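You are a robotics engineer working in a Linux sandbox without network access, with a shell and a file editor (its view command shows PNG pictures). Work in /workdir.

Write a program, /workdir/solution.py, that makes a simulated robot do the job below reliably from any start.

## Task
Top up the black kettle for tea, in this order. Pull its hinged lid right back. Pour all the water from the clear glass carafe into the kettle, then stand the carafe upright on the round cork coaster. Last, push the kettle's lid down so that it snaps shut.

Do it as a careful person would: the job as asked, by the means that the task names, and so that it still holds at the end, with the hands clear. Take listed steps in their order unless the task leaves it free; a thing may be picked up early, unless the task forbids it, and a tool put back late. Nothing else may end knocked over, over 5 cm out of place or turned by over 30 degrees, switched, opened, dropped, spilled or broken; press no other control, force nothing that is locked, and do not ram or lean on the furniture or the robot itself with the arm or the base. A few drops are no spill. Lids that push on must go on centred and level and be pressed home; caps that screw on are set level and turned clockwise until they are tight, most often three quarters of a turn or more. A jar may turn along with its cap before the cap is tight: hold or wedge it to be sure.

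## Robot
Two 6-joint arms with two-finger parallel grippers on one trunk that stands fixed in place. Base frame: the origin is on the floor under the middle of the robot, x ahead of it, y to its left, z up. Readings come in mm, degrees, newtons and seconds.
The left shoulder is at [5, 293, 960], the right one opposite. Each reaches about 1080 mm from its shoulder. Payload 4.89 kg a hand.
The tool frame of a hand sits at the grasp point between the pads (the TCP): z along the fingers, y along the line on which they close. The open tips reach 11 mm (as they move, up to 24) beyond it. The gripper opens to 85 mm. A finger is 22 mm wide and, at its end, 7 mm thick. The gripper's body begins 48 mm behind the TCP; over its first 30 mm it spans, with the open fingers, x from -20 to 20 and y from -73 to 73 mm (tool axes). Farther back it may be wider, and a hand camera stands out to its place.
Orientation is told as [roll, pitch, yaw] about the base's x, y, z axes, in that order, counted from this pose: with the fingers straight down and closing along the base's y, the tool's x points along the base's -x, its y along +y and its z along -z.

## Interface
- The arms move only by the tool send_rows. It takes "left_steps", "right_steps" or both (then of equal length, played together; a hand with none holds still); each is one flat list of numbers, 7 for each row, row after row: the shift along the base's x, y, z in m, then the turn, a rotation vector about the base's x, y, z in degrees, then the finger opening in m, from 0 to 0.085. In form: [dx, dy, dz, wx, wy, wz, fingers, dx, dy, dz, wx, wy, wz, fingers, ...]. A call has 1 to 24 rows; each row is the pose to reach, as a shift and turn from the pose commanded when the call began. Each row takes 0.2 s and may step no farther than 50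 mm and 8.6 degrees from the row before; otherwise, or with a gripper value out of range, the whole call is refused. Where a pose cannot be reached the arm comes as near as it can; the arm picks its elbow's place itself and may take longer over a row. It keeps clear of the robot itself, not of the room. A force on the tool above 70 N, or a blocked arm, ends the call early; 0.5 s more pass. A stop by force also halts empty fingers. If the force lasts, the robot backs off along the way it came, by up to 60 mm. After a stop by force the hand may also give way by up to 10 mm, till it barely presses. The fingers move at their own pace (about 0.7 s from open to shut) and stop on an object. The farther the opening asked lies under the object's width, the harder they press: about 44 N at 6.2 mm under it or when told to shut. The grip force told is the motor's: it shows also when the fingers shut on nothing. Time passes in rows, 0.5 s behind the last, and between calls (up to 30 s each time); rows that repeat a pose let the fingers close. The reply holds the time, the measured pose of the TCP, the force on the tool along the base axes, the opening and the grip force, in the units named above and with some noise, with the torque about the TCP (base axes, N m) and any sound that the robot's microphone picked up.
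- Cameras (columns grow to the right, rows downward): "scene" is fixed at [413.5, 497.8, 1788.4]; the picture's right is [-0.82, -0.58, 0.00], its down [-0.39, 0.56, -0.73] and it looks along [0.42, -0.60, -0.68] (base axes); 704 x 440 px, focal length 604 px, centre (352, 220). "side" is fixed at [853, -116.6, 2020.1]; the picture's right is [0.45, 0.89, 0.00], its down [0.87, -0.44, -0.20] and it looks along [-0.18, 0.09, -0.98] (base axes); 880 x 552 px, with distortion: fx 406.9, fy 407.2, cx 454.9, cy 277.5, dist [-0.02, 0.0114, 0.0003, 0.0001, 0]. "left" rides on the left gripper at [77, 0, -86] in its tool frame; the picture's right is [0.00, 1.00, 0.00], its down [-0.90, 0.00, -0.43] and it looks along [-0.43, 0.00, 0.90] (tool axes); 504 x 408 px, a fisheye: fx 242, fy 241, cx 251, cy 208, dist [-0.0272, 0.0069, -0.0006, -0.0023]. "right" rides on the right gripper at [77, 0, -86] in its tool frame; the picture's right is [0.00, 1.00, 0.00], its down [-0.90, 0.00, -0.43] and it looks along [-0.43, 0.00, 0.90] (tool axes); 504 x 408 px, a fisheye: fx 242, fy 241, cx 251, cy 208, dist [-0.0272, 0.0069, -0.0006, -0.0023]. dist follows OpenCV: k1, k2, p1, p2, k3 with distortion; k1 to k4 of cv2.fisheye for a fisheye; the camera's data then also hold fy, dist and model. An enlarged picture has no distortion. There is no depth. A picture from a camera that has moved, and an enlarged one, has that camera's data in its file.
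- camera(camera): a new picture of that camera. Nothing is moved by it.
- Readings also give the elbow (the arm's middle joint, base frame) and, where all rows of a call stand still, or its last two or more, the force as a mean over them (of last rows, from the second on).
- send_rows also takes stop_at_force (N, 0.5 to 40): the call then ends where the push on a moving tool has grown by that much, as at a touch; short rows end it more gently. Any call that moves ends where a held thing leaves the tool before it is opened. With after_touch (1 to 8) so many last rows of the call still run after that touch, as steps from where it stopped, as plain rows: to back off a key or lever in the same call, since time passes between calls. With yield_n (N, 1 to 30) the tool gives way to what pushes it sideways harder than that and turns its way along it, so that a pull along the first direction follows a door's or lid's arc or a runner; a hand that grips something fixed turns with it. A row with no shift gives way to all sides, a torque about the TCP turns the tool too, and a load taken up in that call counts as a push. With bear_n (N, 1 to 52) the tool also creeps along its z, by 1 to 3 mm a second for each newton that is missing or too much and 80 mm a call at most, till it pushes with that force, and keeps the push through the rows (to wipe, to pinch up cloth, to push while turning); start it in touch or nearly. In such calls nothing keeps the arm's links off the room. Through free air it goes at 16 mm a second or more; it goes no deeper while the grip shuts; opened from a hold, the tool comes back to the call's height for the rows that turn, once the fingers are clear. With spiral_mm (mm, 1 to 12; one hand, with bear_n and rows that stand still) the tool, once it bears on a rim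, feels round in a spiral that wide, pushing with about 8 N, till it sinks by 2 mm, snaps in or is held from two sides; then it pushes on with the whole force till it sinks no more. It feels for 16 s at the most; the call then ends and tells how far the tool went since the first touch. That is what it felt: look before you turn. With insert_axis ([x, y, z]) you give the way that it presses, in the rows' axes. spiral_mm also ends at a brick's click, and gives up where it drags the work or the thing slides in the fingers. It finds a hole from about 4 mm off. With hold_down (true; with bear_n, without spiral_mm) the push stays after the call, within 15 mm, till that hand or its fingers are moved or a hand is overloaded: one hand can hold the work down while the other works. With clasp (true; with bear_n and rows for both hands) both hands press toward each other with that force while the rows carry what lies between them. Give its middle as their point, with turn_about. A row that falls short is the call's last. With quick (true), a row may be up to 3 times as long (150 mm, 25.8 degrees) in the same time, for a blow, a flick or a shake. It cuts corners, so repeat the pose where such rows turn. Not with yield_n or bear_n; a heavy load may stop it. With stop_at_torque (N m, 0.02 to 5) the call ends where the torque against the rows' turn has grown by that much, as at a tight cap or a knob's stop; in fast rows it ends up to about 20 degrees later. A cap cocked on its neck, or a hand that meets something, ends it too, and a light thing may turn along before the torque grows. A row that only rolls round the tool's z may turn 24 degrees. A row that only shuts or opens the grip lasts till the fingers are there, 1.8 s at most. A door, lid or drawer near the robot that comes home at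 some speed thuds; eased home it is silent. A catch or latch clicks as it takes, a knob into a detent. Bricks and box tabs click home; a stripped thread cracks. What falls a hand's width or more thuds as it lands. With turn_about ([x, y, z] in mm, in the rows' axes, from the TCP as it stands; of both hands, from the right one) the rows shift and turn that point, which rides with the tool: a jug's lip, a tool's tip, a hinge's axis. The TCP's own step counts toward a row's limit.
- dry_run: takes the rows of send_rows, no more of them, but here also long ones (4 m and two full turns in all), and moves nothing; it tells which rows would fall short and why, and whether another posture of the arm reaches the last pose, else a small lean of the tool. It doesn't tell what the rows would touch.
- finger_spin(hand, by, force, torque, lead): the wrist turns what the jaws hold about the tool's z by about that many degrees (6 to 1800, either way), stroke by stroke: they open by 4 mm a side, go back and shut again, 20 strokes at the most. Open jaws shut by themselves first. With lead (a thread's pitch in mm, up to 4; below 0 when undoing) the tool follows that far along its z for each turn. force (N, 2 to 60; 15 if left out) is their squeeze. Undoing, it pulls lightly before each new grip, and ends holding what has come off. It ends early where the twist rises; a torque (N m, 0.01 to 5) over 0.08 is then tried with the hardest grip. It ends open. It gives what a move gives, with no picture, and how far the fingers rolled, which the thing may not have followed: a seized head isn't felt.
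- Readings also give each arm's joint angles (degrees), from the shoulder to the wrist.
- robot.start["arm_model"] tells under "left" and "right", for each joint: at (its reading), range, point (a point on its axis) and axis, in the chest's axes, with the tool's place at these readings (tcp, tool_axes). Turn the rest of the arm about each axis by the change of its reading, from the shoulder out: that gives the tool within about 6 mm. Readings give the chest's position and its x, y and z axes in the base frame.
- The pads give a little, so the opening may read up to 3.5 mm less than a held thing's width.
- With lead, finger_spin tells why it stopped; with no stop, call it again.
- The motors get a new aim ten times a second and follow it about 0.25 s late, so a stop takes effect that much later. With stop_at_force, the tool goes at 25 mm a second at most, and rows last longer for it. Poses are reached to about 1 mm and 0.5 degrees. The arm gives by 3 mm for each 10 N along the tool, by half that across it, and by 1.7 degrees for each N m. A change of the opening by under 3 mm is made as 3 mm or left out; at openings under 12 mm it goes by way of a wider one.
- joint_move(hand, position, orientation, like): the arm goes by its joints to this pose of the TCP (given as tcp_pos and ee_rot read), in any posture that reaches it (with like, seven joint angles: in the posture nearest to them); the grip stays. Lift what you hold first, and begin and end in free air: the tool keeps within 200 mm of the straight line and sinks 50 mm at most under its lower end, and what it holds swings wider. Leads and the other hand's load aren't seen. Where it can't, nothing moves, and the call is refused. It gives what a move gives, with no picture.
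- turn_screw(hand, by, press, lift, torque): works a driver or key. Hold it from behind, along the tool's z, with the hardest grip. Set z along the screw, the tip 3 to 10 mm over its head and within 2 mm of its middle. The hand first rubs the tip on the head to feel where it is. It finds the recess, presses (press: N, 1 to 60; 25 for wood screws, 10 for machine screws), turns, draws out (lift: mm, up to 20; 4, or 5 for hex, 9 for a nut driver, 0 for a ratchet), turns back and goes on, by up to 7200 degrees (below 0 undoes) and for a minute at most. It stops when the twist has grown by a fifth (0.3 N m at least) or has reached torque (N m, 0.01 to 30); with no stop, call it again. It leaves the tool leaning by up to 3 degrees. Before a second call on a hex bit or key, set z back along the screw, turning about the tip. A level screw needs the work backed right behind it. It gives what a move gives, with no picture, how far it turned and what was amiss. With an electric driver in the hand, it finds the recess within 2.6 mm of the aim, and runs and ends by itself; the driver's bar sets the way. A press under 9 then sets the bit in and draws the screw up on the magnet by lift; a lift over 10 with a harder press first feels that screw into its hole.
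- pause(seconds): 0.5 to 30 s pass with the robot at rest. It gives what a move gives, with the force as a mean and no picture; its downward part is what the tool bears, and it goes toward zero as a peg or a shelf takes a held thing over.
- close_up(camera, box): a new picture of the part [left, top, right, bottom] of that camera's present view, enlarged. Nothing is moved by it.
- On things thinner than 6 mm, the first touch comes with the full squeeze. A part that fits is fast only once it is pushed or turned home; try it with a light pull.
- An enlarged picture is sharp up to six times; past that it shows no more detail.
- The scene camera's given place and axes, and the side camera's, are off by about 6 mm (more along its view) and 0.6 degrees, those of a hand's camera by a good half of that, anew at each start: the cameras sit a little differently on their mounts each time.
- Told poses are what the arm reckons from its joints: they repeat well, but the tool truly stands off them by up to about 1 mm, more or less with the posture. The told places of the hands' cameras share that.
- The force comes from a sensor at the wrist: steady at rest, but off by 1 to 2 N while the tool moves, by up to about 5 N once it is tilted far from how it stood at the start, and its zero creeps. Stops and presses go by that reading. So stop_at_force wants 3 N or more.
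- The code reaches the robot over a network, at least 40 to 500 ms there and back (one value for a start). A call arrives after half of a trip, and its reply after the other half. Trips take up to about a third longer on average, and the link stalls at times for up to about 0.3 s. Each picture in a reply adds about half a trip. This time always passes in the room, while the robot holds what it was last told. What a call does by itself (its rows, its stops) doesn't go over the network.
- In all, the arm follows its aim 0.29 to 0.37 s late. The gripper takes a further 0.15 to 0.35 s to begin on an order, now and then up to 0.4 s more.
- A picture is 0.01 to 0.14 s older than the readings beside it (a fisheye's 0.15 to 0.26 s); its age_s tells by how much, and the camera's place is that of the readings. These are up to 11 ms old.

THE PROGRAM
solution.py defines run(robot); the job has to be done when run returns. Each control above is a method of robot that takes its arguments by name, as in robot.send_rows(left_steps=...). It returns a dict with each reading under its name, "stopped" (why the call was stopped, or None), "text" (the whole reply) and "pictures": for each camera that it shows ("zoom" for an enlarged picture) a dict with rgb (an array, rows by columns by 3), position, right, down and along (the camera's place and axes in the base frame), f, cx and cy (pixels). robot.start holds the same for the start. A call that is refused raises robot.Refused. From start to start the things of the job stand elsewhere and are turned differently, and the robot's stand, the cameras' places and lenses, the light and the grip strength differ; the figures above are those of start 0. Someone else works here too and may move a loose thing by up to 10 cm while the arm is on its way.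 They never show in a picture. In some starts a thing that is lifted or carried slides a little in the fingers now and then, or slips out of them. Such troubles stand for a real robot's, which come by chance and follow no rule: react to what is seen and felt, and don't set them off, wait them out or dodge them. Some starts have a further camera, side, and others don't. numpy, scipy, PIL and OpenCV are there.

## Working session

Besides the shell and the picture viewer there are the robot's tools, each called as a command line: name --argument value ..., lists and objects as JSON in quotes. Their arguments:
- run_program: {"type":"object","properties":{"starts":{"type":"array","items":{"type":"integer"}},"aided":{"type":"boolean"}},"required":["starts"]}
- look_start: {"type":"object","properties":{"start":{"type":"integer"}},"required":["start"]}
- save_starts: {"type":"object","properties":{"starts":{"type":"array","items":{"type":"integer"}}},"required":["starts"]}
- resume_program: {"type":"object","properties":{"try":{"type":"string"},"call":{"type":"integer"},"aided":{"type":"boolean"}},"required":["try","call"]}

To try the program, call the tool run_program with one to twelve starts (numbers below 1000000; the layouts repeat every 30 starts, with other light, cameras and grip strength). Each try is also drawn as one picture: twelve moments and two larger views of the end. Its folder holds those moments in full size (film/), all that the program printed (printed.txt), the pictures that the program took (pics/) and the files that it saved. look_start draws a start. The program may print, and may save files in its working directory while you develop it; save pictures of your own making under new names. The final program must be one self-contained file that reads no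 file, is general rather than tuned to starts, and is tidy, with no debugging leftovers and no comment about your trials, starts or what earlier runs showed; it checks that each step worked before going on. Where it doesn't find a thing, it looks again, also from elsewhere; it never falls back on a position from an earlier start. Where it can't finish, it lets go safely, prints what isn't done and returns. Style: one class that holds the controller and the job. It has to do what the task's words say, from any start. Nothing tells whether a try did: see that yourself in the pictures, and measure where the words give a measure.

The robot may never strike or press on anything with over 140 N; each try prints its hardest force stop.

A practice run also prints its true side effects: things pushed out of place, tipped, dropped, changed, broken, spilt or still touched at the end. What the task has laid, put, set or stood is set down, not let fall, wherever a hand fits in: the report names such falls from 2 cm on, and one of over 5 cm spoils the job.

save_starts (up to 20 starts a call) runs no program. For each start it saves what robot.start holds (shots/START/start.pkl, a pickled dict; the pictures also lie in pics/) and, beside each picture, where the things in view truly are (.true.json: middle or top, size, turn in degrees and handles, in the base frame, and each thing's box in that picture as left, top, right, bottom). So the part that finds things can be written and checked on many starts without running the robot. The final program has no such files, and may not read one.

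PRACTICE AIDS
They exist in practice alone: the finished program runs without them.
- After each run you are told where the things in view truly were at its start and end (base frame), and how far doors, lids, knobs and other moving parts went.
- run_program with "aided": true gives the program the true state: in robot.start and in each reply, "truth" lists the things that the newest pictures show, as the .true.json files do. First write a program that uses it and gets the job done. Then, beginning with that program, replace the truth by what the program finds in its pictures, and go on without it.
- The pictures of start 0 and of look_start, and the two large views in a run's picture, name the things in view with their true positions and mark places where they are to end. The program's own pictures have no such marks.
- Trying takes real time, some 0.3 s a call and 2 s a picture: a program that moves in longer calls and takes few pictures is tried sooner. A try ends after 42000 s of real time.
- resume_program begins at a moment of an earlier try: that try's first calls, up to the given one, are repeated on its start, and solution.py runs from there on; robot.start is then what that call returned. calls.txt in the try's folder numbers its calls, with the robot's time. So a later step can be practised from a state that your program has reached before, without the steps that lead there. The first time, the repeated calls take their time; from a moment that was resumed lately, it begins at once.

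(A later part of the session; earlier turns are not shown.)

```bash
cd /workdir && sed -n 905,940p final.py; for s in 17 18 19; do echo == $s; grep -v '^   ' runs/012_start$s/log.txt | cut -c1-230; done
```

```text
        self.watch([eye, eye + [-70, 0, -60], eye + [0, 40, 90]], before + 125 * Z, 215,
                   lambda view: self.see_coaster([view], before, self.MOVE_REACH), 'the coaster is not in view')
        return apart(before, self.coaster) < 12

    def stand_carafe(self):
        if not self.holds_carafe():
            self.from_lookouts(self.find_coaster, 'no coaster in view')
            self.from_lookouts(self.find_carafe, 'no carafe in view')
            if apart(self.carafe, self.coaster) < 14:
                return
            self.take_carafe()
        for _ in range(self.ATTEMPTS):
            axes = self.side_axes(self.coaster, 15)
            self.carry(self.coaster + (NECK + self.CARRY_HEIGHT) * Z, axes)
            if self.watch_coaster():
                self.move_neck((self.coaster + (NECK + COASTER_TOP + 15) * Z, axes), step=15)
                if self.watch_coaster():
                    break
                self.rise(RIGHT, self.CARRY_HEIGHT - COASTER_TOP - 15, step=15)
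        else:
            raise RuntimeError('the coaster does not keep its place')
        self.set_down(self.coaster + COASTER_TOP * Z, axes)
        self.face_carafe(self.carafe, axes)
        views = [self.zoom(hand, self.coaster, 150) for hand in HANDS]
        self.require(self.see_coaster(views, self.coaster, 30) and self.see_carafe(HANDS, self.carafe, 30)
                     and apart(self.carafe, self.coaster) < 14, 'the carafe is not seen on the coaster')
        self.withdraw(RIGHT)


def run(robot):
    KettleJob(robot).run()
== 17
PRINT faults of 17
see_pads True s0.56 m0.85  1.6s
see_pads True s0.67 m0.87  1.9s
find_kettle True s0.60 s0.45 s0.54 m0.73 K[ 0.5 -0.3 -0.3] yaw-0.3 lid0.1 9.9s
see_coaster True s0.99 s0.91 m0.78 K[ 0.5 -0.3 -0.3] yaw-0.3 lid0.1 O[-0. -0.] 0.1s
see_carafe True s0.35 s0.54 m0.60 K[ 0.5 -0.3 -0.3] yaw-0.3 lid0.1 O[-0. -0.] C[-1.  -0.2] 0.2s
see_kettle True s0.61 s0.58 m0.77 K[-0.7  0.7 -0.3] yaw0.3 lid-0.4 O[-0. -0.] C[-1.  -0.2] 1.5s
see_carafe True s0.52 m0.69 K[-0.7  0.7 -0.3] yaw0.3 lid-0.4 O[-0. -0.] C[-0.3 -0.7] 0.1s
see_kettle True s0.64 s0.61 m0.82 K[-0.7  0.7 -0.3] yaw0.3 lid-0.1 O[-0. -0.] C[-0.3 -0.7] 0.7s
hold_kettle   K[-1.8  0.7 -0.3] yaw1.3 lid-0.1 O[-0. -0.] C[-0.3 -0.7] 1.1s
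PRINT FAULT after hold_kettle
open_lid raised  K[-1.8  0.7 -0.3] yaw1.3 lid-0.1 O[-0. -0.] C[-0.3 -0.7] 2.6s
PRINT Could not open the lid: injected
see_kettle True s0.65 s0.60 m0.78 K[-0.3 -0.3 -0.3] yaw0.3 lid-0.1 O[-0. -0.] C[-0.3 -0.7] 1.7s
see_carafe True s0.52 m0.69 K[-0.3 -0.3 -0.3] yaw0.3 lid-0.1 O[-0. -0.] C[-1.1 -0.1] 0.1s
see_kettle True s0.63 s0.62 m0.82 K[-0.3 -0.3 -0.3] yaw0.3 lid-0.4 O[-0. -0.] C[-1.1 -0.1] 0.6s
hold_kettle   K[-1.4  0.8 -0.3] yaw1.3 lid-0.4 O[-0. -0.] C[-1.1 -0.1] 1.0s
see_knob  m0.58 K[-0.6  0.6 -0.3] yaw1.7 lid-0.1 O[-0. -0.] C[-1.1 -0.1] 0.2s
see_kettle True s0.54 s0.56 m0.77 K[-1.3  0.2 -0.3] yaw0.1 lid-0.7 O[-0. -0.] C[-1.1 -0.1] 2.0s
open_lid   K[-1.3  0.2 -0.3] yaw0.1 lid-0.7 O[-0. -0.] C[-1.1 -0.1] 5.2s
see_carafe True s0.54 m0.61 K[-1.3  0.2 -0.3] yaw0.1 lid-0.7 O[-0. -0.] C[-0.1 -0.3] 2.0s
see_carafe True s0.51 m0.60 K[-1.3  0.2 -0.3] yaw0.1 lid-0.7 O[-0. -0.] C[-1.2  0.4] 0.1s
see_carafe True s0.45 m0.58 K[-1.3  0.2 -0.3] yaw0.1 lid-0.7 O[-0. -0.] C[-0.6 -0.2] 0.1s
take_carafe   K[-1.3  0.2 -0.3] yaw0.1 lid-0.7 O[-0. -0.] H[1. 0. 3. 0.] [-0.8 -0.9 -0.6] 2.3s
see_kettle True s0.56 s0.65 m0.87 K[-1.3  0.2 -0.3] yaw0.1 lid-1.1 O[-0. -0.] H[1. 0. 3. 0.] [-0.1 -1.1 -0.5] 0.7s
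see_held_carafe True s0.56 m0.63 K[-1.3  0.2 -0.3] yaw0.1 lid-1.1 O[-0. -0.] H[ 1.1 -0.1  3.4 -0.2] [ 0.5 -0.8 -0.6] 0.4s
see_kettle True s0.41 s0.43 m0.63 K[-1.3  0.2 -0.3] yaw0.1 lid-1.4 O[-0. -0.] H[ 1.1 -0.1  3.4 -0.2] [-0.2  1.2  2.9] 0.5s
see_held_carafe True s0.48 m0.57 K[-1.3  0.2 -0.3] yaw0.1 lid-1.4 O[-0. -0.] H[-0.5 -0.6  3.2  0.2] [ 0.3 -0.3  3.4] 0.2s
PRINT FAULT after tip
pour raised  K[-1.3  0.2 -0.3] yaw0.1 lid-1.4 O[-0. -0.] H[-0.5 -0.6  3.2  0.2] [ 1.4 -0.8  7.5] 4.2s
PRINT Could not pour the water: injected
set_down raised  K[-1.3  0.2 -0.3] yaw0.1 lid-1.4 O[-0. -0.] H[-0.5 -0.6  3.2  0.2] [-2.3  3.8  5.6] 0.0s
PRINT Could not take the hands clear: the carafe found no rest at the right height
see_kettle True s0.55 s0.65 m0.88 K[-1.3  0.2 -0.3] yaw0.1 lid-0.9 O[-0. -0.] H[-0.5 -0.6  3.2  0.2] [-3.8  1.6  5.2] 0.5s
see_held_carafe False s0.31 K[-1.3  0.2 -0.3] yaw0.1 lid-0.9 O[-0. -0.] H[-0.5 -0.6  3.2  0.2] [-3.8  1.6  5.2] 0.2s
see_kettle True s0.40 s0.45 m0.69 K[-1.3  0.2 -0.3] yaw0.1 lid-1.3 O[-0. -0.] H[-0.5 -0.6  3.2  0.2] [-4.   1.8  5.7] 0.5s
see_held_carafe True s0.35 m0.54 K[-1.3  0.2 -0.3] yaw0.1 lid-1.3 O[-0. -0.] H[ 2.3  0.2  2.9 -0.6] [-3.9  2.9  2.9] 0.2s
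see_kettle True s0.37 s0.45 m0.63 K[-1.3  0.2 -0.3] yaw0.1 lid-2.3 O[-0. -0.] H[ 2.3  0.2  2.9 -0.6] [-1.3 -0.4  7.9] 0.5s
see_held_carafe True s0.41 m0.52 K[-1.3  0.2 -0.3] yaw0.1 lid-2.3 O[-0. -0.] H[ 2.  -0.8  4.2 -1.5] [1.  0.6 7.3] 0.3s
pour   K[-1.3  0.2 -0.3] yaw0.1 lid-2.3 O[-0. -0.] H[ 2.  -0.8  4.2 -1.5] [-2.7  3.8  4.3] 3.4s
see_coaster True s0.95 m0.84 K[-1.3  0.2 -0.3] yaw0.1 lid-2.3 O[ 0.5 -3.2] H[ 2.  -0.8  4.2 -1.5] [-2.5  4.5  4.7] 0.1s
see_held_carafe False s0.32 K[-1.3  0.2 -0.3] yaw0.1 lid-2.3 O[ 0.5 -3.2] H[ 2.  -0.8  4.2 -1.5] [-2.5  4.5  4.7] 0.1s
see_coaster True s0.94 m0.83 K[-1.3  0.2 -0.3] yaw0.1 lid-2.3 O[-0.3 -1.2] H[ 2.  -0.8  4.2 -1.5] [-2.5  4.7  4.6] 0.1s
see_held_carafe False s0.32 K[-1.3  0.2 -0.3] yaw0.1 lid-2.3 O[-0.3 -1.2] H[ 2.  -0.8  4.2 -1.5] [-2.5  4.7  4.6] 0.1s
see_coaster True s0.96 m0.85 K[-1.3  0.2 -0.3] yaw0.1 lid-2.3 O[ 0.2 -1.2] H[ 2.  -0.8  4.2 -1.5] [-2.2  4.3  4.5] 0.2s
see_held_carafe True s0.34 m0.48 K[-1.3  0.2 -0.3] yaw0.1 lid-2.3 O[ 0.2 -1.2] H[-0.1 -0.2  2.6 -3.1] [-2.3  5.   6.6] 0.1s
see_coaster True s0.95 m0.80 K[-1.3  0.2 -0.3] yaw0.1 lid-2.3 O[ 1.4 -1.6] H[-0.1 -0.2  2.6 -3.1] [-2.6  4.7  6.9] 0.2s
see_held_carafe False s0.33 K[-1.3  0.2 -0.3] yaw0.1 lid-2.3 O[ 1.4 -1.6] H[-0.1 -0.2  2.6 -3.1] [-2.6  4.7  6.9] 0.2s
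see_coaster True s0.95 m0.80 K[-1.3  0.2 -0.3] yaw0.1 lid-2.3 O[ 1.1 -2.2] H[-0.1 -0.2  2.6 -3.1] [-2.6  4.8  6.9] 0.2s
see_held_carafe False s0.28 K[-1.3  0.2 -0.3] yaw0.1 lid-2.3 O[ 1.1 -2.2] H[-0.1 -0.2  2.6 -3.1] [-2.6  4.8  6.9] 0.2s
see_coaster True s0.94 m0.79 K[-1.3  0.2 -0.3] yaw0.1 lid-2.3 O[-0.1 -0.5] H[-0.1 -0.2  2.6 -3.1] [-2.2  5.4  5.3] 0.2s
see_held_carafe False s0.29 K[-1.3  0.2 -0.3] yaw0.1 lid-2.3 O[-0.1 -0.5] H[-0.1 -0.2  2.6 -3.1] [-2.2  5.4  5.3] 0.2s
set_down raised  K[-1.3  0.2 -0.3] yaw0.1 lid-2.3 O[-0.1 -0.5] H[-0.1 -0.2  2.6 -3.1] [-1.8  4.5  5.9] 0.0s
stand_carafe raised  K[-1.3  0.2 -0.3] yaw0.1 lid-2.3 O[-0.1 -0.5] H[-0.1 -0.2  2.6 -3.1] [-1.8  4.5  5.9] 2.1s
PRINT Could not stand the carafe on the coaster: the carafe found no rest at the right height
set_down raised  K[-1.3  0.2 -0.3] yaw0.1 lid-2.3 O[-0.1 -0.5] H[-0.1 -0.2  2.6 -3.1] [-0.7  4.   6.2] 0.0s
PRINT Could not take the hands clear: the carafe found no rest at the right height
see_coaster True s0.96 m0.84 K[-1.3  0.2 -0.3] yaw0.1 lid-2.3 O[ 0.6 -1. ] H[-0.1 -0.2  2.6 -3.1] [-2.4  4.4  6.7] 0.1s
see_held_carafe False s0.28 K[-1.3  0.2 -0.3] yaw0.1 lid-2.3 O[ 0.6 -1. ] H[-0.1 -0.2  2.6 -3.1] [-2.4  4.4  6.7] 0.1s
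see_coaster True s0.83 m0.76 K[-1.3  0.2 -0.3] yaw0.1 lid-2.3 O[ 0.3 -1.8] H[-0.1 -0.2  2.6 -3.1] [-2.2  3.7  5.5] 0.1s
see_held_carafe True s0.33 m0.42 K[-1.3  0.2 -0.3] yaw0.1 lid-2.3 O[ 0.3 -1.8] H[ 2.4 -0.2  0.8 -2.7] [-4.2  2.2  3.2] 0.1s
see_coaster True s0.96 m0.80 K[-1.3  0.2 -0.3] yaw0.1 lid-2.3 O[ 0.8 -0. ] H[ 2.4 -0.2  0.8 -2.7] [-4.5  2.6  3.8] 0.1s
see_held_carafe False s0.30 K[-1.3  0.2 -0.3] yaw0.1 lid-2.3 O[ 0.8 -0. ] H[ 2.4 -0.2  0.8 -2.7] [-4.5  2.6  3.8] 0.1s
see_coaster True s0.96 m0.81 K[-1.3  0.2 -0.3] yaw0.1 lid-2.3 O[ 0.4 -1.8] H[ 2.4 -0.2  0.8 -2.7] [-3.4  1.7  3.9] 0.2s
see_held_carafe True s0.33 m0.50 K[-1.3  0.2 -0.3] yaw0.1 lid-2.3 O[ 0.4 -1.8] H[ 2.  -0.2  0.1 -3.2] [-3.4  1.7  4.3] 0.2s
set_down raised  K[-1.3  0.2 -0.3] yaw0.1 lid-2.3 O[ 0.4 -1.8] H[ 2.  -0.2  0.1 -3.2] [-3.5  2.2  4.1] 0.0s
stand_carafe raised  K[-1.3  0.2 -0.3] yaw0.1 lid-2.3 O[ 0.4 -1.8] H[ 2.  -0.2  0.1 -3.2] [-3.5  2.2  4.1] 1.3s
PRINT Could not stand the carafe on the coaster: the carafe found no rest at the right height
set_down raised  K[-1.3  0.2 -0.3] yaw0.1 lid-2.3 O[ 0.4 -1.8] H[ 2.  -0.2  0.1 -3.2] [-2.7  3.   4.3] 0.0s
PRINT Could not take the hands clear: the carafe found no rest at the right height
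see_coaster True s0.95 m0.84 K[-1.3  0.2 -0.3] yaw0.1 lid-2.3 O[ 0.8 -0.9] H[ 2.  -0.2  0.1 -3.2] [-3.9  2.5  3.6] 0.2s
see_held_carafe False s0.28 K[-1.3  0.2 -0.3] yaw0.1 lid-2.3 O[ 0.8 -0.9] H[ 2.  -0.2  0.1 -3.2] [-3.9  2.5  3.6] 0.1s
see_coaster True s0.95 m0.81 K[-1.3  0.2 -0.3] yaw0.1 lid-2.3 O[-0.5 -0.1] H[ 2.  -0.2  0.1 -3.2] [-3.9  2.9  3.8] 0.2s
see_held_carafe True s0.41 m0.53 K[-1.3  0.2 -0.3] yaw0.1 lid-2.3 O[-0.5 -0.1] H[-0.6 -0.4  0.4 -2.8] [-3.8  2.8  6.4] 0.1s
see_coaster True s0.94 m0.78 K[-1.3  0.2 -0.3] yaw0.1 lid-2.3 O[ 1.3 -1.6] H[-0.6 -0.4  0.4 -2.8] [-3.7  2.2  6.7] 0.2s
see_held_carafe True s0.37 m0.43 K[-1.3  0.2 -0.3] yaw0.1 lid-2.3 O[ 1.3 -1.6] H[ 2.  -0.1  0.8 -4.8] [-1.7  4.   4.1] 0.2s
set_down raised  K[-1.3  0.2 -0.3] yaw0.1 lid-2.3 O[ 1.3 -1.6] H[ 2.  -0.1  0.8 -4.8] [-2.8  3.2  4.6] 0.0s
stand_carafe raised  K[-1.3  0.2 -0.3] yaw0.1 lid-2.3 O[ 1.3 -1.6] H[ 2.  -0.1  0.8 -4.8] [-2.8  3.2  4.6] 1.1s
PRINT Could not stand the carafe on the coaster: the carafe found no rest at the right height
set_down raised  K[-1.3  0.2 -0.3] yaw0.1 lid-2.3 O[ 1.3 -1.6] H[ 2.  -0.1  0.8 -4.8] [-1.   3.8  3.7] 0.0s
PRINT Could not take the hands clear: the carafe found no rest at the right height
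see_coaster True s0.96 m0.84 K[-1.3  0.2 -0.3] yaw0.1 lid-2.3 O[ 0.1 -2.1] H[ 2.  -0.1  0.8 -4.8] [-2.6  3.7  4.3] 0.2s
see_held_carafe False s0.26 K[-1.3  0.2 -0.3] yaw0.1 lid-2.3 O[ 0.1 -2.1] H[ 2.  -0.1  0.8 -4.8] [-2.6  3.7  4.3] 0.2s
see_coaster True s0.96 m0.83 K[-1.3  0.2 -0.3] yaw0.1 lid-2.3 O[ 0.6 -0.5] H[ 2.  -0.1  0.8 -4.8] [-2.6  3.2  4.4] 0.2s
see_held_carafe True s0.42 m0.52 K[-1.3  0.2 -0.3] yaw0.1 lid-2.3 O[ 0.6 -0.5] H[-0.6 -0.4  1.  -3.5] [-3.3  2.4  7. ] 0.1s
see_coaster True s0.93 m0.78 K[-1.3  0.2 -0.3] yaw0.1 lid-2.3 O[ 0.6 -1.6] H[-0.6 -0.4  1.  -3.5] [-3.3  2.6  6.6] 0.2s
see_held_carafe True s0.34 m0.45 K[-1.3  0.2 -0.3] yaw0.1 lid-2.3 O[ 0.6 -1.6] H[ 1.9 -0.2  0.4 -5.7] [-1.9  3.9  4.1] 0.1s
set_down raised  K[-1.3  0.2 -0.3] yaw0.1 lid-2.3 O[ 0.6 -1.6] H[ 1.9 -0.2  0.4 -5.7] [-2.3  3.7  3.8] 0.0s
stand_carafe raised  K[-1.3  0.2 -0.3] yaw0.1 lid-2.3 O[ 0.6 -1.6] H[ 1.9 -0.2  0.4 -5.7] [-2.3  3.7  3.8] 1.1s
PRINT Could not stand the carafe on the coaster: the carafe found no rest at the right height
set_down raised  K[-1.3  0.2 -0.3] yaw0.1 lid-2.3 O[ 0.6 -1.6] H[ 1.9 -0.2  0.4 -5.7] [-0.9  3.3  4.1] 0.0s
PRINT Could not take the hands clear: the carafe found no rest at the right height
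PRINT Not done: stand the carafe on the coaster, shut the lid
poured 4.43
== 18
PRINT faults of 18
see_pads True s0.66 m0.82  1.3s
see_pads True s0.65 m0.82  1.7s
find_kettle True s0.69 s0.57 s0.61 m0.71 K[ 0.9 -0.7 -1.2] yaw0.1 lid0.1 10.4s
see_coaster True s0.99 s0.98 m0.73 K[ 0.9 -0.7 -1.2] yaw0.1 lid0.1 O[ 0.5 -1.2] 0.1s
see_carafe True s0.41 s0.57 m0.55 K[ 0.9 -0.7 -1.2] yaw0.1 lid0.1 O[ 0.5 -1.2] C[ 1.9 -2. ] 0.2s
see_kettle True s0.67 s0.63 m0.72 K[ 0.3 -0.3 -1.2] yaw0.5 lid0.3 O[ 0.5 -1.2] C[ 1.9 -2. ] 1.5s
see_carafe True s0.64 m0.69 K[ 0.3 -0.3 -1.2] yaw0.5 lid0.3 O[ 0.5 -1.2] C[ 3.  -1.1] 0.1s
see_kettle True s0.67 s0.64 m0.77 K[ 0.3 -0.3 -1.2] yaw0.5 lid-0.1 O[ 0.5 -1.2] C[ 3.  -1.1] 0.4s
hold_kettle   K[ 0.3 -0.3 -1.2] yaw0.5 lid-0.1 O[ 0.5 -1.2] C[ 3.  -1.1] 0.8s
see_knob  m0.54 K[ 0.7 -0.6 -1.2] yaw0.8 lid0.4 O[ 0.5 -1.2] C[ 3.  -1.1] 0.2s
see_kettle True s0.57 s0.57 m0.74 K[ 0.  -0.4 -1.2] yaw0.5 lid-1.1 O[ 0.5 -1.2] C[ 3.  -1.1] 1.7s
open_lid   K[ 0.  -0.4 -1.2] yaw0.5 lid-1.1 O[ 0.5 -1.2] C[ 3.  -1.1] 4.4s
see_carafe True s0.52 m0.61 K[ 0.  -0.4 -1.2] yaw0.5 lid-1.1 O[ 0.5 -1.2] C[ 0.9 -1.4] 2.2s
see_carafe True s0.51 m0.63 K[ 0.  -0.4 -1.2] yaw0.5 lid-1.1 O[ 0.5 -1.2] C[ 1.5 -3.1] 0.1s
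see_carafe True s0.47 m0.62 K[ 0.  -0.4 -1.2] yaw0.5 lid-1.1 O[ 0.5 -1.2] C[ 1.6 -3.2] 0.1s
take_carafe   K[ 0.  -0.4 -1.2] yaw0.5 lid-1.1 O[ 0.5 -1.2] H[1. 0. 3. 0.] [ 0.  -0.1  0. ] 2.5s
see_kettle True s0.58 s0.72 m0.86 K[ 0.  -0.4 -1.2] yaw0.5 lid-0.7 O[ 0.5 -1.2] H[1. 0. 3. 0.] [0.  0.1 0.4] 0.5s
see_held_carafe True s0.57 m0.67 K[ 0.  -0.4 -1.2] yaw0.5 lid-0.7 O[ 0.5 -1.2] H[ 1.  -0.2  2.9  0.3] [-0.2 -0.4  0.4] 0.2s
see_kettle True s0.47 s0.56 m0.65 K[ 0.  -0.4 -1.2] yaw0.5 lid-1.9 O[ 0.5 -1.2] H[ 1.  -0.2  2.9  0.3] [1.4 1.3 0.8] 0.5s
see_held_carafe True s0.52 m0.55 K[ 0.  -0.4 -1.2] yaw0.5 lid-1.9 O[ 0.5 -1.2] H[-0.7 -0.2  3.5  1.2] [ 2.1 -0.   1.7] 0.2s
pour   K[ 0.  -0.4 -1.2] yaw0.5 lid-1.9 O[ 0.5 -1.2] H[-0.7 -0.2  3.5  1.2] [0.2 3.9 5. ] 5.1s
see_coaster True s0.98 m0.82 K[ 0.  -0.4 -1.2] yaw0.5 lid-1.9 O[ 1.1 -2.8] H[-0.7 -0.2  3.5  1.2] [0.4 4.  4.7] 0.2s
see_held_carafe True s0.44 m0.59 K[ 0.  -0.4 -1.2] yaw0.5 lid-1.9 O[ 1.1 -2.8] H[ 2.  -0.1 -3.9 -1.3] [-3.1  1.5  1.9] 0.2s
PRINT FAULT after watch_coaster
stand_carafe raised  K[ 0.  -0.4 -1.2] yaw0.5 lid-1.9 O[ 1.1 -2.8] H[ 2.  -0.1 -3.9 -1.3] [-3.1  1.5  1.9] 0.4s
PRINT Could not stand the carafe on the coaster: injected
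set_down   K[ 0.  -0.4 -1.2] yaw0.5 lid-1.9 O[ 1.1 -2.8] C[-2.1  5.6] 0.0s
see_coaster True s0.99 s0.97 m0.78 K[ 0.  -0.4 -1.2] yaw0.5 lid-1.9 O[ 0.3 -1.3] C[-2.1  5.6] 0.1s
see_carafe True s0.43 s0.52 m0.58 K[ 0.  -0.4 -1.2] yaw0.5 lid-1.9 O[ 0.3 -1.3] C[ 1.2 -2.1] 0.3s
see_carafe True s0.50 m0.58 K[ 0.  -0.4 -1.2] yaw0.5 lid-1.9 O[ 0.3 -1.3] C[ 0.9 -1.7] 1.8s
see_carafe True s0.47 m0.63 K[ 0.  -0.4 -1.2] yaw0.5 lid-1.9 O[ 0.3 -1.3] C[ 4.8 -7. ] 0.1s
see_carafe True s0.44 m0.60 K[ 0.  -0.4 -1.2] yaw0.5 lid-1.9 O[ 0.3 -1.3] C[ 1.5 -3.3] 0.1s
take_carafe   K[ 0.  -0.4 -1.2] yaw0.5 lid-1.9 O[ 0.3 -1.3] H[1. 0. 3. 0.] [-4.6 -0.1  8.4] 2.1s
see_coaster True s0.97 m0.82 K[ 0.  -0.4 -1.2] yaw0.5 lid-1.9 O[ 1.4 -2.1] H[1. 0. 3. 0.] [-3.5 -1.8  7.7] 0.2s
see_held_carafe True s0.43 m0.51 K[ 0.  -0.4 -1.2] yaw0.5 lid-1.9 O[ 1.4 -2.1] H[ 2.1 -0.1  2.  -3.4] [-1.   0.1  6.7] 0.2s
see_coaster True s0.92 m0.74 K[ 0.  -0.4 -1.2] yaw0.5 lid-1.9 O[ 1.  -2.8] H[ 2.1 -0.1  2.  -3.4] [-1.5  0.2  6.6] 0.2s
see_held_carafe True s0.38 m0.56 K[ 0.  -0.4 -1.2] yaw0.5 lid-1.9 O[ 1.  -2.8] H[ 1.  -0.1  0.  -4.2] [-2.2 -0.5  7.9] 0.1s
set_down raised  K[ 0.  -0.4 -1.2] yaw0.5 lid-1.9 O[ 1.  -2.8] H[ 1.  -0.1  0.  -4.2] [-2.9 -0.3  8.5] 0.0s
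stand_carafe raised  K[ 0.  -0.4 -1.2] yaw0.5 lid-1.9 O[ 1.  -2.8] H[ 1.  -0.1  0.  -4.2] [-2.9 -0.3  8.5] 5.2s
PRINT Could not stand the carafe on the coaster: the carafe found no rest at the right height
set_down raised  K[ 0.  -0.4 -1.2] yaw0.5 lid-1.9 O[ 1.  -2.8] H[ 1.  -0.1  0.  -4.2] [-2.2 -0.2  8.4] 0.0s
PRINT Could not take the hands clear: the carafe found no rest at the right height
see_coaster True s0.98 m0.82 K[ 0.  -0.4 -1.2] yaw0.5 lid-1.9 O[ 1.2 -2.7] H[ 1.  -0.1  0.  -4.2] [-2.  -0.5  8.2] 0.2s
see_held_carafe True s0.42 m0.54 K[ 0.  -0.4 -1.2] yaw0.5 lid-1.9 O[ 1.2 -2.7] H[ 1.1 -0.1 -1.  -4.6] [-2.4 -0.7  8.2] 0.2s
see_coaster True s0.91 m0.74 K[ 0.  -0.4 -1.2] yaw0.5 lid-1.9 O[ 0.8 -2.6] H[ 1.1 -0.1 -1.  -4.6] [-2.8 -1.2  8.1] 0.2s
see_held_carafe True s0.37 m0.50 K[ 0.  -0.4 -1.2] yaw0.5 lid-1.9 O[ 0.8 -2.6] H[ 1.8 -0.2 -0.8 -5. ] [-2.3 -0.9  7.3] 0.2s
set_down raised  K[ 0.  -0.4 -1.2] yaw0.5 lid-1.9 O[ 0.8 -2.6] H[ 1.8 -0.2 -0.8 -5. ] [-1.5 -0.7  6.9] 0.0s
stand_carafe raised  K[ 0.  -0.4 -1.2] yaw0.5 lid-1.9 O[ 0.8 -2.6] H[ 1.8 -0.2 -0.8 -5. ] [-1.5 -0.7  6.9] 0.8s
PRINT Could not stand the carafe on the coaster: the carafe found no rest at the right height
set_down raised  K[ 0.  -0.4 -1.2] yaw0.5 lid-1.9 O[ 0.8 -2.6] H[ 1.8 -0.2 -0.8 -5. ] [-2.2 -0.   7.4] 0.0s
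PRINT Could not take the hands clear: the carafe found no rest at the right height
see_coaster True s0.98 m0.82 K[ 0.  -0.4 -1.2] yaw0.5 lid-1.9 O[ 1.5 -3. ] H[ 1.8 -0.2 -0.8 -5. ] [-2.1 -0.7  7.6] 0.2s
see_held_carafe True s0.41 m0.56 K[ 0.  -0.4 -1.2] yaw0.5 lid-1.9 O[ 1.5 -3. ] H[ 2.  -0.2 -1.5 -5. ] [-2.6 -1.1  7.5] 0.1s
see_coaster True s0.93 m0.74 K[ 0.  -0.4 -1.2] yaw0.5 lid-1.9 O[ 0.6 -2.6] H[ 2.  -0.2 -1.5 -5. ] [-3.1 -0.9  7.1] 0.2s
see_held_carafe True s0.37 m0.54 K[ 0.  -0.4 -1.2] yaw0.5 lid-1.9 O[ 0.6 -2.6] H[ 0.9 -0.2 -1.2 -5. ] [-2.9 -0.7  8.2] 0.2s
set_down raised  K[ 0.  -0.4 -1.2] yaw0.5 lid-1.9 O[ 0.6 -2.6] H[ 0.9 -0.2 -1.2 -5. ] [-2.4 -1.3  8.8] 0.0s
stand_carafe raised  K[ 0.  -0.4 -1.2] yaw0.5 lid-1.9 O[ 0.6 -2.6] H[ 0.9 -0.2 -1.2 -5. ] [-2.4 -1.3  8.8] 0.8s
PRINT Could not stand the carafe on the coaster: the carafe found no rest at the right height
set_down raised  K[ 0.  -0.4 -1.2] yaw0.5 lid-1.9 O[ 0.6 -2.6] H[ 0.9 -0.2 -1.2 -5. ] [-3.7 -0.3  4.8] 0.0s
PRINT Could not take the hands clear: the carafe found no rest at the right height
PRINT Not done: stand the carafe on the coaster, shut the lid
poured 3.0
== 19
PRINT faults of 19
see_pads True s0.55 m0.88  1.8s
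see_pads True s0.67 m0.85  1.3s
find_kettle True s0.59 s0.46 s0.37 m0.77 K[ 0.9 -1.2  0.2] yaw-0.3 lid0.2 9.6s
see_coaster True s0.98 s0.90 m0.54 K[ 0.9 -1.2  0.2] yaw-0.3 lid0.2 O[-0.2 -1.7] 0.1s
see_carafe True s0.34 s0.60 m0.63 K[ 0.9 -1.2  0.2] yaw-0.3 lid0.2 O[-0.2 -1.7] C[ 1.7 -1.9] 0.3s
see_kettle True s0.61 s0.59 m0.75 K[-0.2 -0.1  0.2] yaw0.5 lid0.4 O[-0.2 -1.7] C[ 1.7 -1.9] 1.5s
see_carafe True s0.66 m0.71 K[-0.2 -0.1  0.2] yaw0.5 lid0.4 O[-0.2 -1.7] C[ 1.5 -1.7] 0.1s
see_kettle True s0.62 s0.60 m0.84 K[-0.2 -0.1  0.2] yaw0.5 lid0.2 O[-0.2 -1.7] C[ 1.5 -1.7] 0.6s
hold_kettle   K[-0.2  0.9  0.2] yaw0.5 lid0.2 O[-0.2 -1.7] C[ 1.5 -1.7] 1.0s
see_knob  m0.65 K[-0.5 -0.1  0.2] yaw-0.4 lid0.2 O[-0.2 -1.7] C[ 1.5 -1.7] 0.2s
PRINT MOVED kettle [950.0, 106.0, 959.0] [948.0, 114.0, 963.0] 7
PRINT MOVED kettle [946.0, 117.0, 963.0] [949.0, 107.0, 959.0] 0
PRINT FAULT before swing_lid
open_lid raised  K[ 0.5 -0.1  0.2] yaw-0.4 lid2.0 O[-0.2 -1.7] C[ 1.5 -1.7] 2.9s
PRINT Could not open the lid: injected mid swing
see_kettle True s0.61 s0.60 m0.79 K[ 0.8 -1.7  0.2] yaw-0.3 lid-0.6 O[-0.2 -1.7] C[ 1.5 -1.7] 1.3s
see_carafe True s0.64 m0.70 K[ 0.8 -1.7  0.2] yaw-0.3 lid-0.6 O[-0.2 -1.7] C[-0.2 -1.9] 0.1s
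see_kettle True s0.55 s0.58 m0.86 K[ 0.8 -1.7  0.2] yaw-0.3 lid-0.0 O[-0.2 -1.7] C[-0.2 -1.9] 0.5s
hold_kettle   K[1.8 0.3 0.2] yaw-0.3 lid-0.0 O[-0.2 -1.7] C[-0.2 -1.9] 0.8s
see_knob  m0.64 K[ 0.7 -0.4  0.2] yaw-0.2 lid0.2 O[-0.2 -1.7] C[-0.2 -1.9] 0.2s
see_kettle True s0.53 s0.56 m0.82 K[-1.3 -0.7  0.2] yaw0.7 lid-1.1 O[-0.2 -1.7] C[-0.2 -1.9] 1.3s
open_lid   K[-1.3 -0.7  0.2] yaw0.7 lid-1.1 O[-0.2 -1.7] C[-0.2 -1.9] 3.8s
see_carafe True s0.55 m0.57 K[-1.3 -0.7  0.2] yaw0.7 lid-1.1 O[-0.2 -1.7] C[ 1.1 -1. ] 1.7s
see_carafe True s0.56 m0.62 K[-1.3 -0.7  0.2] yaw0.7 lid-1.1 O[-0.2 -1.7] C[ 3.6 -3.1] 0.1s
see_carafe True s0.50 m0.61 K[-1.3 -0.7  0.2] yaw0.7 lid-1.1 O[-0.2 -1.7] C[ 2.4 -2.8] 0.1s
take_carafe   K[-1.3 -0.7  0.2] yaw0.7 lid-1.1 O[-0.2 -1.7] H[1. 0. 3. 0.] [0.6 0.1 1.1] 2.0s
see_kettle True s0.57 s0.63 m0.91 K[-1.3 -0.7  0.2] yaw0.7 lid-0.3 O[-0.2 -1.7] H[1. 0. 3. 0.] [ 0.7 -0.5  1.4] 0.5s
see_held_carafe True s0.57 m0.64 K[-1.3 -0.7  0.2] yaw0.7 lid-0.3 O[-0.2 -1.7] H[ 1.2 -0.   2.2 -0.3] [ 0.4 -0.8  1.2] 0.2s
see_kettle True s0.42 s0.49 m0.70 K[-1.3 -0.7  0.2] yaw0.7 lid-0.7 O[-0.2 -1.7] H[ 1.2 -0.   2.2 -0.3] [-6.3 -4.   3.1] 0.7s
see_held_carafe True s0.48 m0.56 K[-1.3 -0.7  0.2] yaw0.7 lid-0.7 O[-0.2 -1.7] H[-0.3 -0.7  3.  -6. ] [ 0.7 -0.2  3.6] 0.3s
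pour   K[-1.3 -0.7  0.2] yaw0.7 lid-0.7 O[-0.2 -1.7] H[-0.3 -0.7  3.  -6. ] [-0.8  0.   3.7] 4.5s
see_coaster True s0.92 m0.85 K[-1.3 -0.7  0.2] yaw0.7 lid-0.7 O[ 0.3 -4.8] H[-0.3 -0.7  3.  -6. ] [-0.4  0.7  3.2] 0.2s
see_held_carafe True s0.40 m0.53 K[-1.3 -0.7  0.2] yaw0.7 lid-0.7 O[ 0.3 -4.8] H[ 1.8 -0.1  1.  -7.1] [-1.3  0.7  1.3] 0.2s
see_coaster True s0.93 m0.82 K[-1.3 -0.7  0.2] yaw0.7 lid-0.7 O[ 0.4 -3.2] H[ 1.8 -0.1  1.  -7.1] [-1.5  1.2  2.1] 0.2s
see_held_carafe True s0.39 m0.51 K[-1.3 -0.7  0.2] yaw0.7 lid-0.7 O[ 0.4 -3.2] H[ 2.3  0.   3.2 -6.5] [-0.3  2.1  1.4] 0.2s
PRINT FAULT before set_down
set_down   K[-1.3 -0.7  0.2] yaw0.7 lid-0.7 O[ 0.4 -3.2] C[-0.6  5.8] 0.0s
see_coaster True s0.88 m0.55 K[-1.3 -0.7  0.2] yaw0.7 lid-0.7 O[ 0.2 -1.8] C[-0.6  5.8] 0.1s
see_carafe True s0.50 m0.63 K[-1.3 -0.7  0.2] yaw0.7 lid-0.7 O[ 0.2 -1.8] C[ 0.4 -0.1] 0.2s
stand_carafe raised  K[-1.3 -0.7  0.2] yaw0.7 lid-0.7 O[ 0.2 -1.8] C[ 0.4 -0.1] 1.2s
PRINT Could not stand the carafe on the coaster: the carafe is not seen on the coaster
see_coaster True s0.96 s0.76 m0.24 K[-1.3 -0.7  0.2] yaw0.7 lid-0.7 O[-0.3 -1.4] C[ 0.4 -0.1] 0.1s
see_carafe True s0.36 s0.42 m0.36 K[-1.3 -0.7  0.2] yaw0.7 lid-0.7 O[-0.3 -1.4] C[ 3.  -2.7] 0.3s
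see_carafe False s0.31 K[-1.3 -0.7  0.2] yaw0.7 lid-0.7 O[-0.3 -1.4] C[ 3.  -2.7] 1.7s
see_carafe True s0.36 s0.40 m0.34 K[-1.3 -0.7  0.2] yaw0.7 lid-0.7 O[-0.3 -1.4] C[ 2.8 -2.8] 0.2s
see_carafe False s0.32 K[-1.3 -0.7  0.2] yaw0.7 lid-0.7 O[-0.3 -1.4] C[ 2.8 -2.8] 1.7s
see_carafe True s0.36 s0.41 m0.34 K[-1.3 -0.7  0.2] yaw0.7 lid-0.7 O[-0.3 -1.4] C[ 2.9 -2.7] 0.2s
see_carafe False s0.29 K[-1.3 -0.7  0.2] yaw0.7 lid-0.7 O[-0.3 -1.4] C[ 2.9 -2.7] 1.3s
see_carafe True s0.34 s0.41 m0.36 K[-1.3 -0.7  0.2] yaw0.7 lid-0.7 O[-0.3 -1.4] C[ 3.  -2.7] 0.2s
see_carafe False s0.33 K[-1.3 -0.7  0.2] yaw0.7 lid-0.7 O[-0.3 -1.4] C[ 3.  -2.7] 1.4s
see_carafe True s0.36 s0.40 m0.33 K[-1.3 -0.7  0.2] yaw0.7 lid-0.7 O[-0.3 -1.4] C[ 2.9 -2.4] 0.2s
take_carafe raised  K[-1.3 -0.7  0.2] yaw0.7 lid-0.7 O[-0.3 -1.4] C[ 2.9 -2.4] 12.5s
stand_carafe raised  K[-1.3 -0.7  0.2] yaw0.7 lid-0.7 O[-0.3 -1.4] C[ 2.9 -2.4] 15.2s
PRINT Could not stand the carafe on the coaster: the carafe does not keep its place
see_coaster True s0.97 s0.79 m0.29 K[-1.3 -0.7  0.2] yaw0.7 lid-0.7 O[-0.2 -1.7] C[ 2.9 -2.4] 0.1s
see_carafe True s0.36 s0.40 m0.30 K[-1.3 -0.7  0.2] yaw0.7 lid-0.7 O[-0.2 -1.7] C[ 4.  -2.5] 0.1s
see_carafe False s0.30 K[-1.3 -0.7  0.2] yaw0.7 lid-0.7 O[-0.2 -1.7] C[ 4.  -2.5] 1.6s
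see_carafe True s0.35 s0.41 m0.36 K[-1.3 -0.7  0.2] yaw0.7 lid-0.7 O[-0.2 -1.7] C[ 2.9 -2.6] 0.2s
see_carafe False s0.31 K[-1.3 -0.7  0.2] yaw0.7 lid-0.7 O[-0.2 -1.7] C[ 2.9 -2.6] 1.8s
see_carafe True s0.35 s0.42 m0.35 K[-1.3 -0.7  0.2] yaw0.7 lid-0.7 O[-0.2 -1.7] C[ 2.8 -2.7] 0.2s
see_carafe True s0.36 m0.45 K[-1.3 -0.7  0.2] yaw0.7 lid-0.7 O[-0.2 -1.7] C[ 1.3 -1.4] 1.3s
see_carafe True s0.55 m0.52 K[-1.3 -0.7  0.2] yaw0.7 lid-0.7 O[-0.2 -1.7] C[  5.3 -12.7] 0.1s
take_carafe raised  K[-1.3 -0.7  0.2] yaw0.7 lid-0.7 O[-0.2 -1.7] C[  5.3 -12.7] 8.1s
stand_carafe raised  K[-1.3 -0.7  0.2] yaw0.7 lid-0.7 O[-0.2 -1.7] C[  5.3 -12.7] 10.4s
PRINT Could not stand the carafe on the coaster: the carafe is not where it was
see_coaster True s0.93 s0.65 m0.14 K[-1.3 -0.7  0.2] yaw0.7 lid-0.7 O[ 1.9 -4.1] C[  5.3 -12.7] 0.1s
see_carafe False s0.39 s0.18 K[-1.3 -0.7  0.2] yaw0.7 lid-0.7 O[ 1.9 -4.1] C[  5.3 -12.7] 0.2s
see_carafe False s0.22 K[-1.3 -0.7  0.2] yaw0.7 lid-0.7 O[ 1.9 -4.1] C[  5.3 -12.7] 0.2s
see_carafe False s0.21 K[-1.3 -0.7  0.2] yaw0.7 lid-0.7 O[ 1.9 -4.1] C[  5.3 -12.7] 0.1s
see_carafe False s0.38 s0.35 K[-1.3 -0.7  0.2] yaw0.7 lid-0.7 O[ 1.9 -4.1] C[  5.3 -12.7] 0.1s
see_carafe False s0.25 K[-1.3 -0.7  0.2] yaw0.7 lid-0.7 O[ 1.9 -4.1] C[  5.3 -12.7] 0.1s
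see_carafe False s0.20 K[-1.3 -0.7  0.2] yaw0.7 lid-0.7 O[ 1.9 -4.1] C[  5.3 -12.7] 0.2s
see_carafe True s0.45 s0.50 m0.43 K[-1.3 -0.7  0.2] yaw0.7 lid-0.7 O[ 1.9 -4.1] C[ 2.8 -3.1] 0.2s
see_carafe False s0.36 K[-1.3 -0.7  0.2] yaw0.7 lid-0.7 O[ 1.9 -4.1] C[ 2.8 -3.1] 1.3s
see_carafe True s0.36 s0.40 m0.34 K[-1.3 -0.7  0.2] yaw0.7 lid-0.7 O[ 1.9 -4.1] C[ 3.1 -2.7] 0.2s
see_carafe False s0.31 K[-1.3 -0.7  0.2] yaw0.7 lid-0.7 O[ 1.9 -4.1] C[ 3.1 -2.7] 1.2s
see_carafe True s0.36 s0.42 m0.34 K[-1.3 -0.7  0.2] yaw0.7 lid-0.7 O[ 1.9 -4.1] C[ 2.8 -2.7] 0.2s
see_carafe False s0.34 K[-1.3 -0.7  0.2] yaw0.7 lid-0.7 O[ 1.9 -4.1] C[ 2.8 -2.7] 1.6s
see_carafe True s0.35 s0.41 m0.36 K[-1.3 -0.7  0.2] yaw0.7 lid-0.7 O[ 1.9 -4.1] C[ 3.  -2.7] 0.2s
see_carafe False s0.32 K[-1.3 -0.7  0.2] yaw0.7 lid-0.7 O[ 1.9 -4.1] C[ 3.  -2.7] 1.7s
see_carafe True s0.36 s0.42 m0.33 K[-1.3 -0.7  0.2] yaw0.7 lid-0.7 O[ 1.9 -4.1] C[ 3.9 -2.8] 0.2s
take_carafe raised  K[-1.3 -0.7  0.2] yaw0.7 lid-0.7 O[ 1.9 -4.1] C[ 3.9 -2.8] 11.2s
stand_carafe raised  K[-1.3 -0.7  0.2] yaw0.7 lid-0.7 O[ 1.9 -4.1] C[ 3.9 -2.8] 17.9s
PRINT Could not stand the carafe on the coaster: the carafe does not keep its place
PRINT Not done: stand the carafe on the coaster, shut the lid
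poured 3.88
```

```bash
cd /workdir && ls runs/012_start19 runs/012_start19/film; sed -n 30,70p runs/012_start19/calls.txt | cut -c1-200; grep -n '' runs/012_start19/log.txt | sed -n 25,75p | cut -c1-200
```

```text
runs/012_start19:
calls.txt
film
film.png
log.txt
pics
printed.txt
solution.py

runs/012_start19/film:
00_0s.png
01_28s.png
02_47s.png
03_72s.png
04_100s.png
05_121s.png
06_151s.png
07_178s.png
08_230s.png
09_287s.png
10_338s.png
11_407s.png
30 36.6 s close_up
31 38.7 s send_rows
32 38.7 s close_up
33 40.2 s send_rows
34 40.3 s close_up
35 42.7 s send_rows
36 42.8 s close_up
37 46.6 s send_rows
38 47.9 s send_rows
39 47.9 s close_up
40 50.0 s send_rows
41 52.5 s send_rows
42 53.5 s pause
43 58.6 s send_rows
44 59.6 s pause
45 61.8 s send_rows
46 61.8 s close_up
47 64.5 s send_rows
48 66.2 s send_rows
49 67.3 s pause
50 72.3 s send_rows
51 73.4 s pause
52 75.7 s send_rows
53 76.7 s pause
54 77.6 s send_rows
55 79.7 s send_rows
56 81.3 s send_rows
57 82.4 s send_rows
58 85.9 s send_rows
59 87.6 s send_rows
60 90.6 s send_rows
61 92.1 s send_rows
62 93.2 s send_rows
63 96.0 s send_rows
64 96.9 s send_rows
65 99.8 s send_rows
66 99.8 s close_up
67 102.0 s send_rows
68 102.1 s close_up
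69 103.6 s send_rows
70 103.6 s close_up
25:    47.9 r 3 [918.2, 15.1, 1080.5] F [0.3, 0.6, -0.9] w 45.2 lid -0.0  
26:see_kettle True s0.62 s0.60 m0.84 K[-0.2 -0.1  0.2] yaw0.5 lid0.2 O[-0.2 -1.7] C[ 1.5 -1.7] 0.6s
27:    50.0 r 4 [947.2, 44.3, 1045.0] F [0.8, 0.9, -1.7] w 45.2 lid -0.0  
28:    52.5 r 3 [947.5, 44.1, 1045.0] F [2.2, 1.0, -0.9] w 25.2 lid -0.0  
29:    pause 53.5 [2.27, -1.34, 0.79] [1.53, 0.98, -1.08]
30:    58.6 r 22 [947.2, 43.2, 1044.1] F [3.3, 0.7, 27.4] w 25.5 lid -0.0  
31:    pause 59.6 [2.26, -1.39, 0.74] [3.23, 1.04, 27.59]
32:hold_kettle   K[-0.2  0.9  0.2] yaw0.5 lid0.2 O[-0.2 -1.7] C[ 1.5 -1.7] 1.0s
33:    61.8 l 3 [888.2, 186.5, 1127.3] F [2.7, -1.0, 0.7] w 50.3 lid -0.0  
34:see_knob  m0.65 K[-0.5 -0.1  0.2] yaw-0.4 lid0.2 O[-0.2 -1.7] C[ 1.5 -1.7] 0.2s
35:    64.5 l 5 [940.9, 155.1, 1090.8] F [2.8, -1.2, 0.8] w 50.3 lid -0.0  
36:    66.2 l 3 [941.2, 154.4, 1090.9] F [1.9, -0.9, 1.2] w 23.5 lid -0.0  
37:    pause 67.3 [1.82, -0.98, 1.06] [3.64, 1.77, 27.09]
38:PRINT MOVED kettle [950.0, 106.0, 959.0] [948.0, 114.0, 963.0] 7
39:    72.3 l 22 [942.1, 146.8, 1101.3] F [-0.2, -3.1, -14.0] w 23.5 lid 0.1  
40:    pause 73.4 [-0.11, -3.48, -14.14] [4.94, 0.38, 21.16]
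41:    75.7 l 8 [939.9, 141.8, 1116.8] F [-0.2, -5.1, -3.1] w 23.5 lid 12.6  
42:    pause 76.7 [-0.12, -6.06, -3.6] [4.4, 7.72, 20.67]
43:PRINT MOVED kettle [946.0, 117.0, 963.0] [949.0, 107.0, 959.0] 0
44:    77.6 r 1 [947.2, 45.9, 1042.9] F [2.7, 6.1, 1.5] w 25.5 lid 18.7  
45:    79.7 r 3 [947.1, 46.2, 1043.0] F [0.9, 1.4, -1.9] w 51.3 lid 16.9  
46:    81.3 r 5 [915.2, 10.8, 1079.6] F [0.7, 1.7, -0.9] w 51.3 lid 16.3  
47:    82.4 r 2 [886.2, -19.8, 1154.6] F [1.0, 1.8, -1.1] w 51.3 lid 16.2  
48:    85.9 r 14 [457.6, -186.6, 1363.7] F [-0.5, 1.8, 0.0] w 85.3 lid 16.1  
49:PRINT FAULT before swing_lid
50:    87.6 l 5 [940.9, 114.4, 1136.0] F [2.2, 3.4, 2.7] w 23.5 lid 40.0  
51:open_lid raised  K[ 0.5 -0.1  0.2] yaw-0.4 lid2.0 O[-0.2 -1.7] C[ 1.5 -1.7] 2.9s
52:PRINT Could not open the lid: injected mid swing
53:    90.6 l 3 [940.4, 114.1, 1136.5] F [1.9, -0.2, 0.9] w 47.6 lid 2.9  
54:    92.1 l 4 [890.6, 121.8, 1168.5] F [1.4, -0.7, 1.1] w 47.6 lid 2.9  
55:    93.2 l 2 [845.6, 129.6, 1238.2] F [1.9, -0.5, 0.2] w 47.6 lid 2.9  
56:    96.0 l 10 [454.8, 152.8, 1364.5] F [1.3, -0.8, -0.3] w 85.3 lid 2.9  
57:    96.9 r 1 [458.3, -186.2, 1362.3] F [0.0, 0.9, 0.5] w 85.3 lid 2.9  
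58:    99.8 l 11 [846.4, 286.5, 1173.6] F [3.1, -0.8, 0.4] w 85.3 lid 2.9  
59:    102.0 l 7 [770.6, 171.1, 1173.1] F [1.9, -1.2, 1.4] w 85.3 lid 2.9  
60:    103.6 l 4 [801.2, 242.3, 1173.2] F [2.6, -1.9, 0.7] w 85.3 lid 2.9  
61:see_kettle True s0.61 s0.60 m0.79 K[ 0.8 -1.7  0.2] yaw-0.3 lid-0.6 O[-0.2 -1.7] C[ 1.5 -1.7] 1.3s
62:    105.8 r 1 [458.1, -186.6, 1362.6] F [0.4, 0.8, -0.4] w 85.3 lid 2.9  
63:see_carafe True s0.64 m0.70 K[ 0.8 -1.7  0.2] yaw-0.3 lid-0.6 O[-0.2 -1.7] C[-0.2 -1.9] 0.1s
64:    109.6 r 14 [884.3, -17.1, 1159.2] F [0.6, 1.9, -1.1] w 45.2 lid 2.9  
65:    110.8 r 3 [917.6, 14.3, 1080.5] F [1.3, 0.8, -1.4] w 45.2 lid 2.9  
66:see_kettle True s0.55 s0.58 m0.86 K[ 0.8 -1.7  0.2] yaw-0.3 lid-0.0 O[-0.2 -1.7] C[-0.2 -1.9] 0.5s
67:    112.9 r 4 [946.5, 43.8, 1045.3] F [0.7, 1.2, -0.2] w 45.2 lid 2.9  
68:    114.6 r 3 [946.5, 43.9, 1044.4] F [1.6, 0.8, 0.0] w 25.5 lid 2.9  
69:    pause 115.6 [2.47, -0.95, 0.48] [1.98, 1.04, -0.21]
70:    120.7 r 22 [946.5, 42.5, 1043.9] F [4.6, 1.4, 27.8] w 25.5 lid 2.9  
71:    pause 121.8 [2.48, -0.93, 0.48] [4.23, 1.24, 27.9]
72:hold_kettle   K[1.8 0.3 0.2] yaw-0.3 lid-0.0 O[-0.2 -1.7] C[-0.2 -1.9] 0.8s
73:    123.9 l 3 [889.6, 183.9, 1131.1] F [2.4, -1.2, 0.6] w 50.3 lid 2.9  
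74:see_knob  m0.64 K[ 0.7 -0.4  0.2] yaw-0.2 lid0.2 O[-0.2 -1.7] C[-0.2 -1.9] 0.2s
75:    125.8 l 5 [941.0, 152.4, 1095.3] F [2.4, -1.2, 1.3] w 50.3 lid 2.9  
```

View /workdir/runs/012_start19/film/03_72s.png

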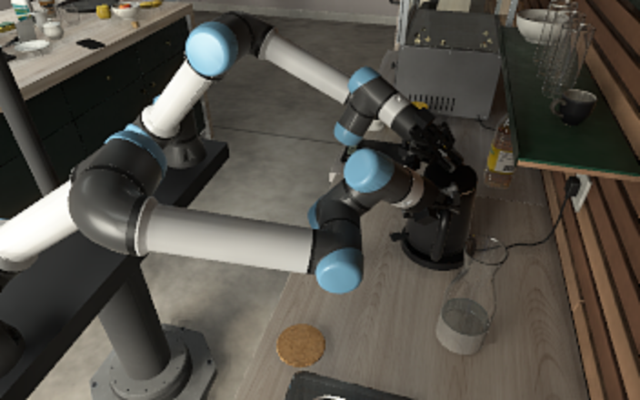

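```bash
cd /workdir && for d in runs/009_* runs/010_* runs/011_* runs/012_*; do echo "== $d"; ls $d | tr '\n' ' '; echo; done 2>/dev/null | head -50; cat runs/012_start19/printed.txt | tail -40 | cut -c1-250
```

```text
== runs/009_start11
calls.txt data.pkl film film.png log.txt pics printed.txt solution.py 
== runs/009_start30
calls.txt data.pkl film film.png log.txt pics printed.txt solution.py 
== runs/009_start35
calls.txt data.pkl film film.png log.txt pics printed.txt solution.py 
== runs/009_start8
calls.txt data.pkl film film.png log.txt pics printed.txt solution.py 
== runs/010_start1
calls.txt data.pkl film film.png log.txt pics printed.txt solution.py 
== runs/010_start10
calls.txt data.pkl film film.png log.txt pics printed.txt solution.py 
== runs/010_start2
calls.txt data.pkl film film.png log.txt pics printed.txt solution.py 
== runs/010_start4
calls.txt data.pkl film film.png log.txt pics printed.txt solution.py 
== runs/010_start5
calls.txt data.pkl film film.png log.txt pics printed.txt solution.py 
== runs/010_start6
calls.txt data.pkl film film.png log.txt pics printed.txt solution.py 
== runs/010_start7
calls.txt data.pkl film film.png log.txt pics printed.txt solution.py 
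== runs/010_start9
calls.txt data.pkl film film.png log.txt pics printed.txt solution.py 
== runs/011_start12
calls.txt film film.png log.txt pics printed.txt solution.py 
== runs/011_start14
calls.txt film film.png log.txt pics printed.txt solution.py 
== runs/012_start15
calls.txt film film.png log.txt pics printed.txt solution.py 
== runs/012_start16
calls.txt film film.png log.txt pics printed.txt solution.py 
== runs/012_start17
calls.txt film film.png log.txt pics printed.txt solution.py 
== runs/012_start18
calls.txt film film.png log.txt pics printed.txt solution.py 
== runs/012_start19
calls.txt film film.png log.txt pics printed.txt solution.py 
== runs/012_start3
calls.txt film film.png log.txt pics printed.txt solution.py 
faults of 19
MOVED kettle [950.0, 106.0, 959.0] [948.0, 114.0, 963.0] 7
MOVED kettle [946.0, 117.0, 963.0] [949.0, 107.0, 959.0] 0
FAULT before swing_lid
Could not open the lid: injected mid swing
FAULT before set_down
Could not stand the carafe on the coaster: the carafe is not seen on the coaster
Could not stand the carafe on the coaster: the carafe does not keep its place
Could not stand the carafe on the coaster: the carafe is not where it was
Could not stand the carafe on the coaster: the carafe does not keep its place
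Not done: stand the carafe on the coaster, shut the lid
```

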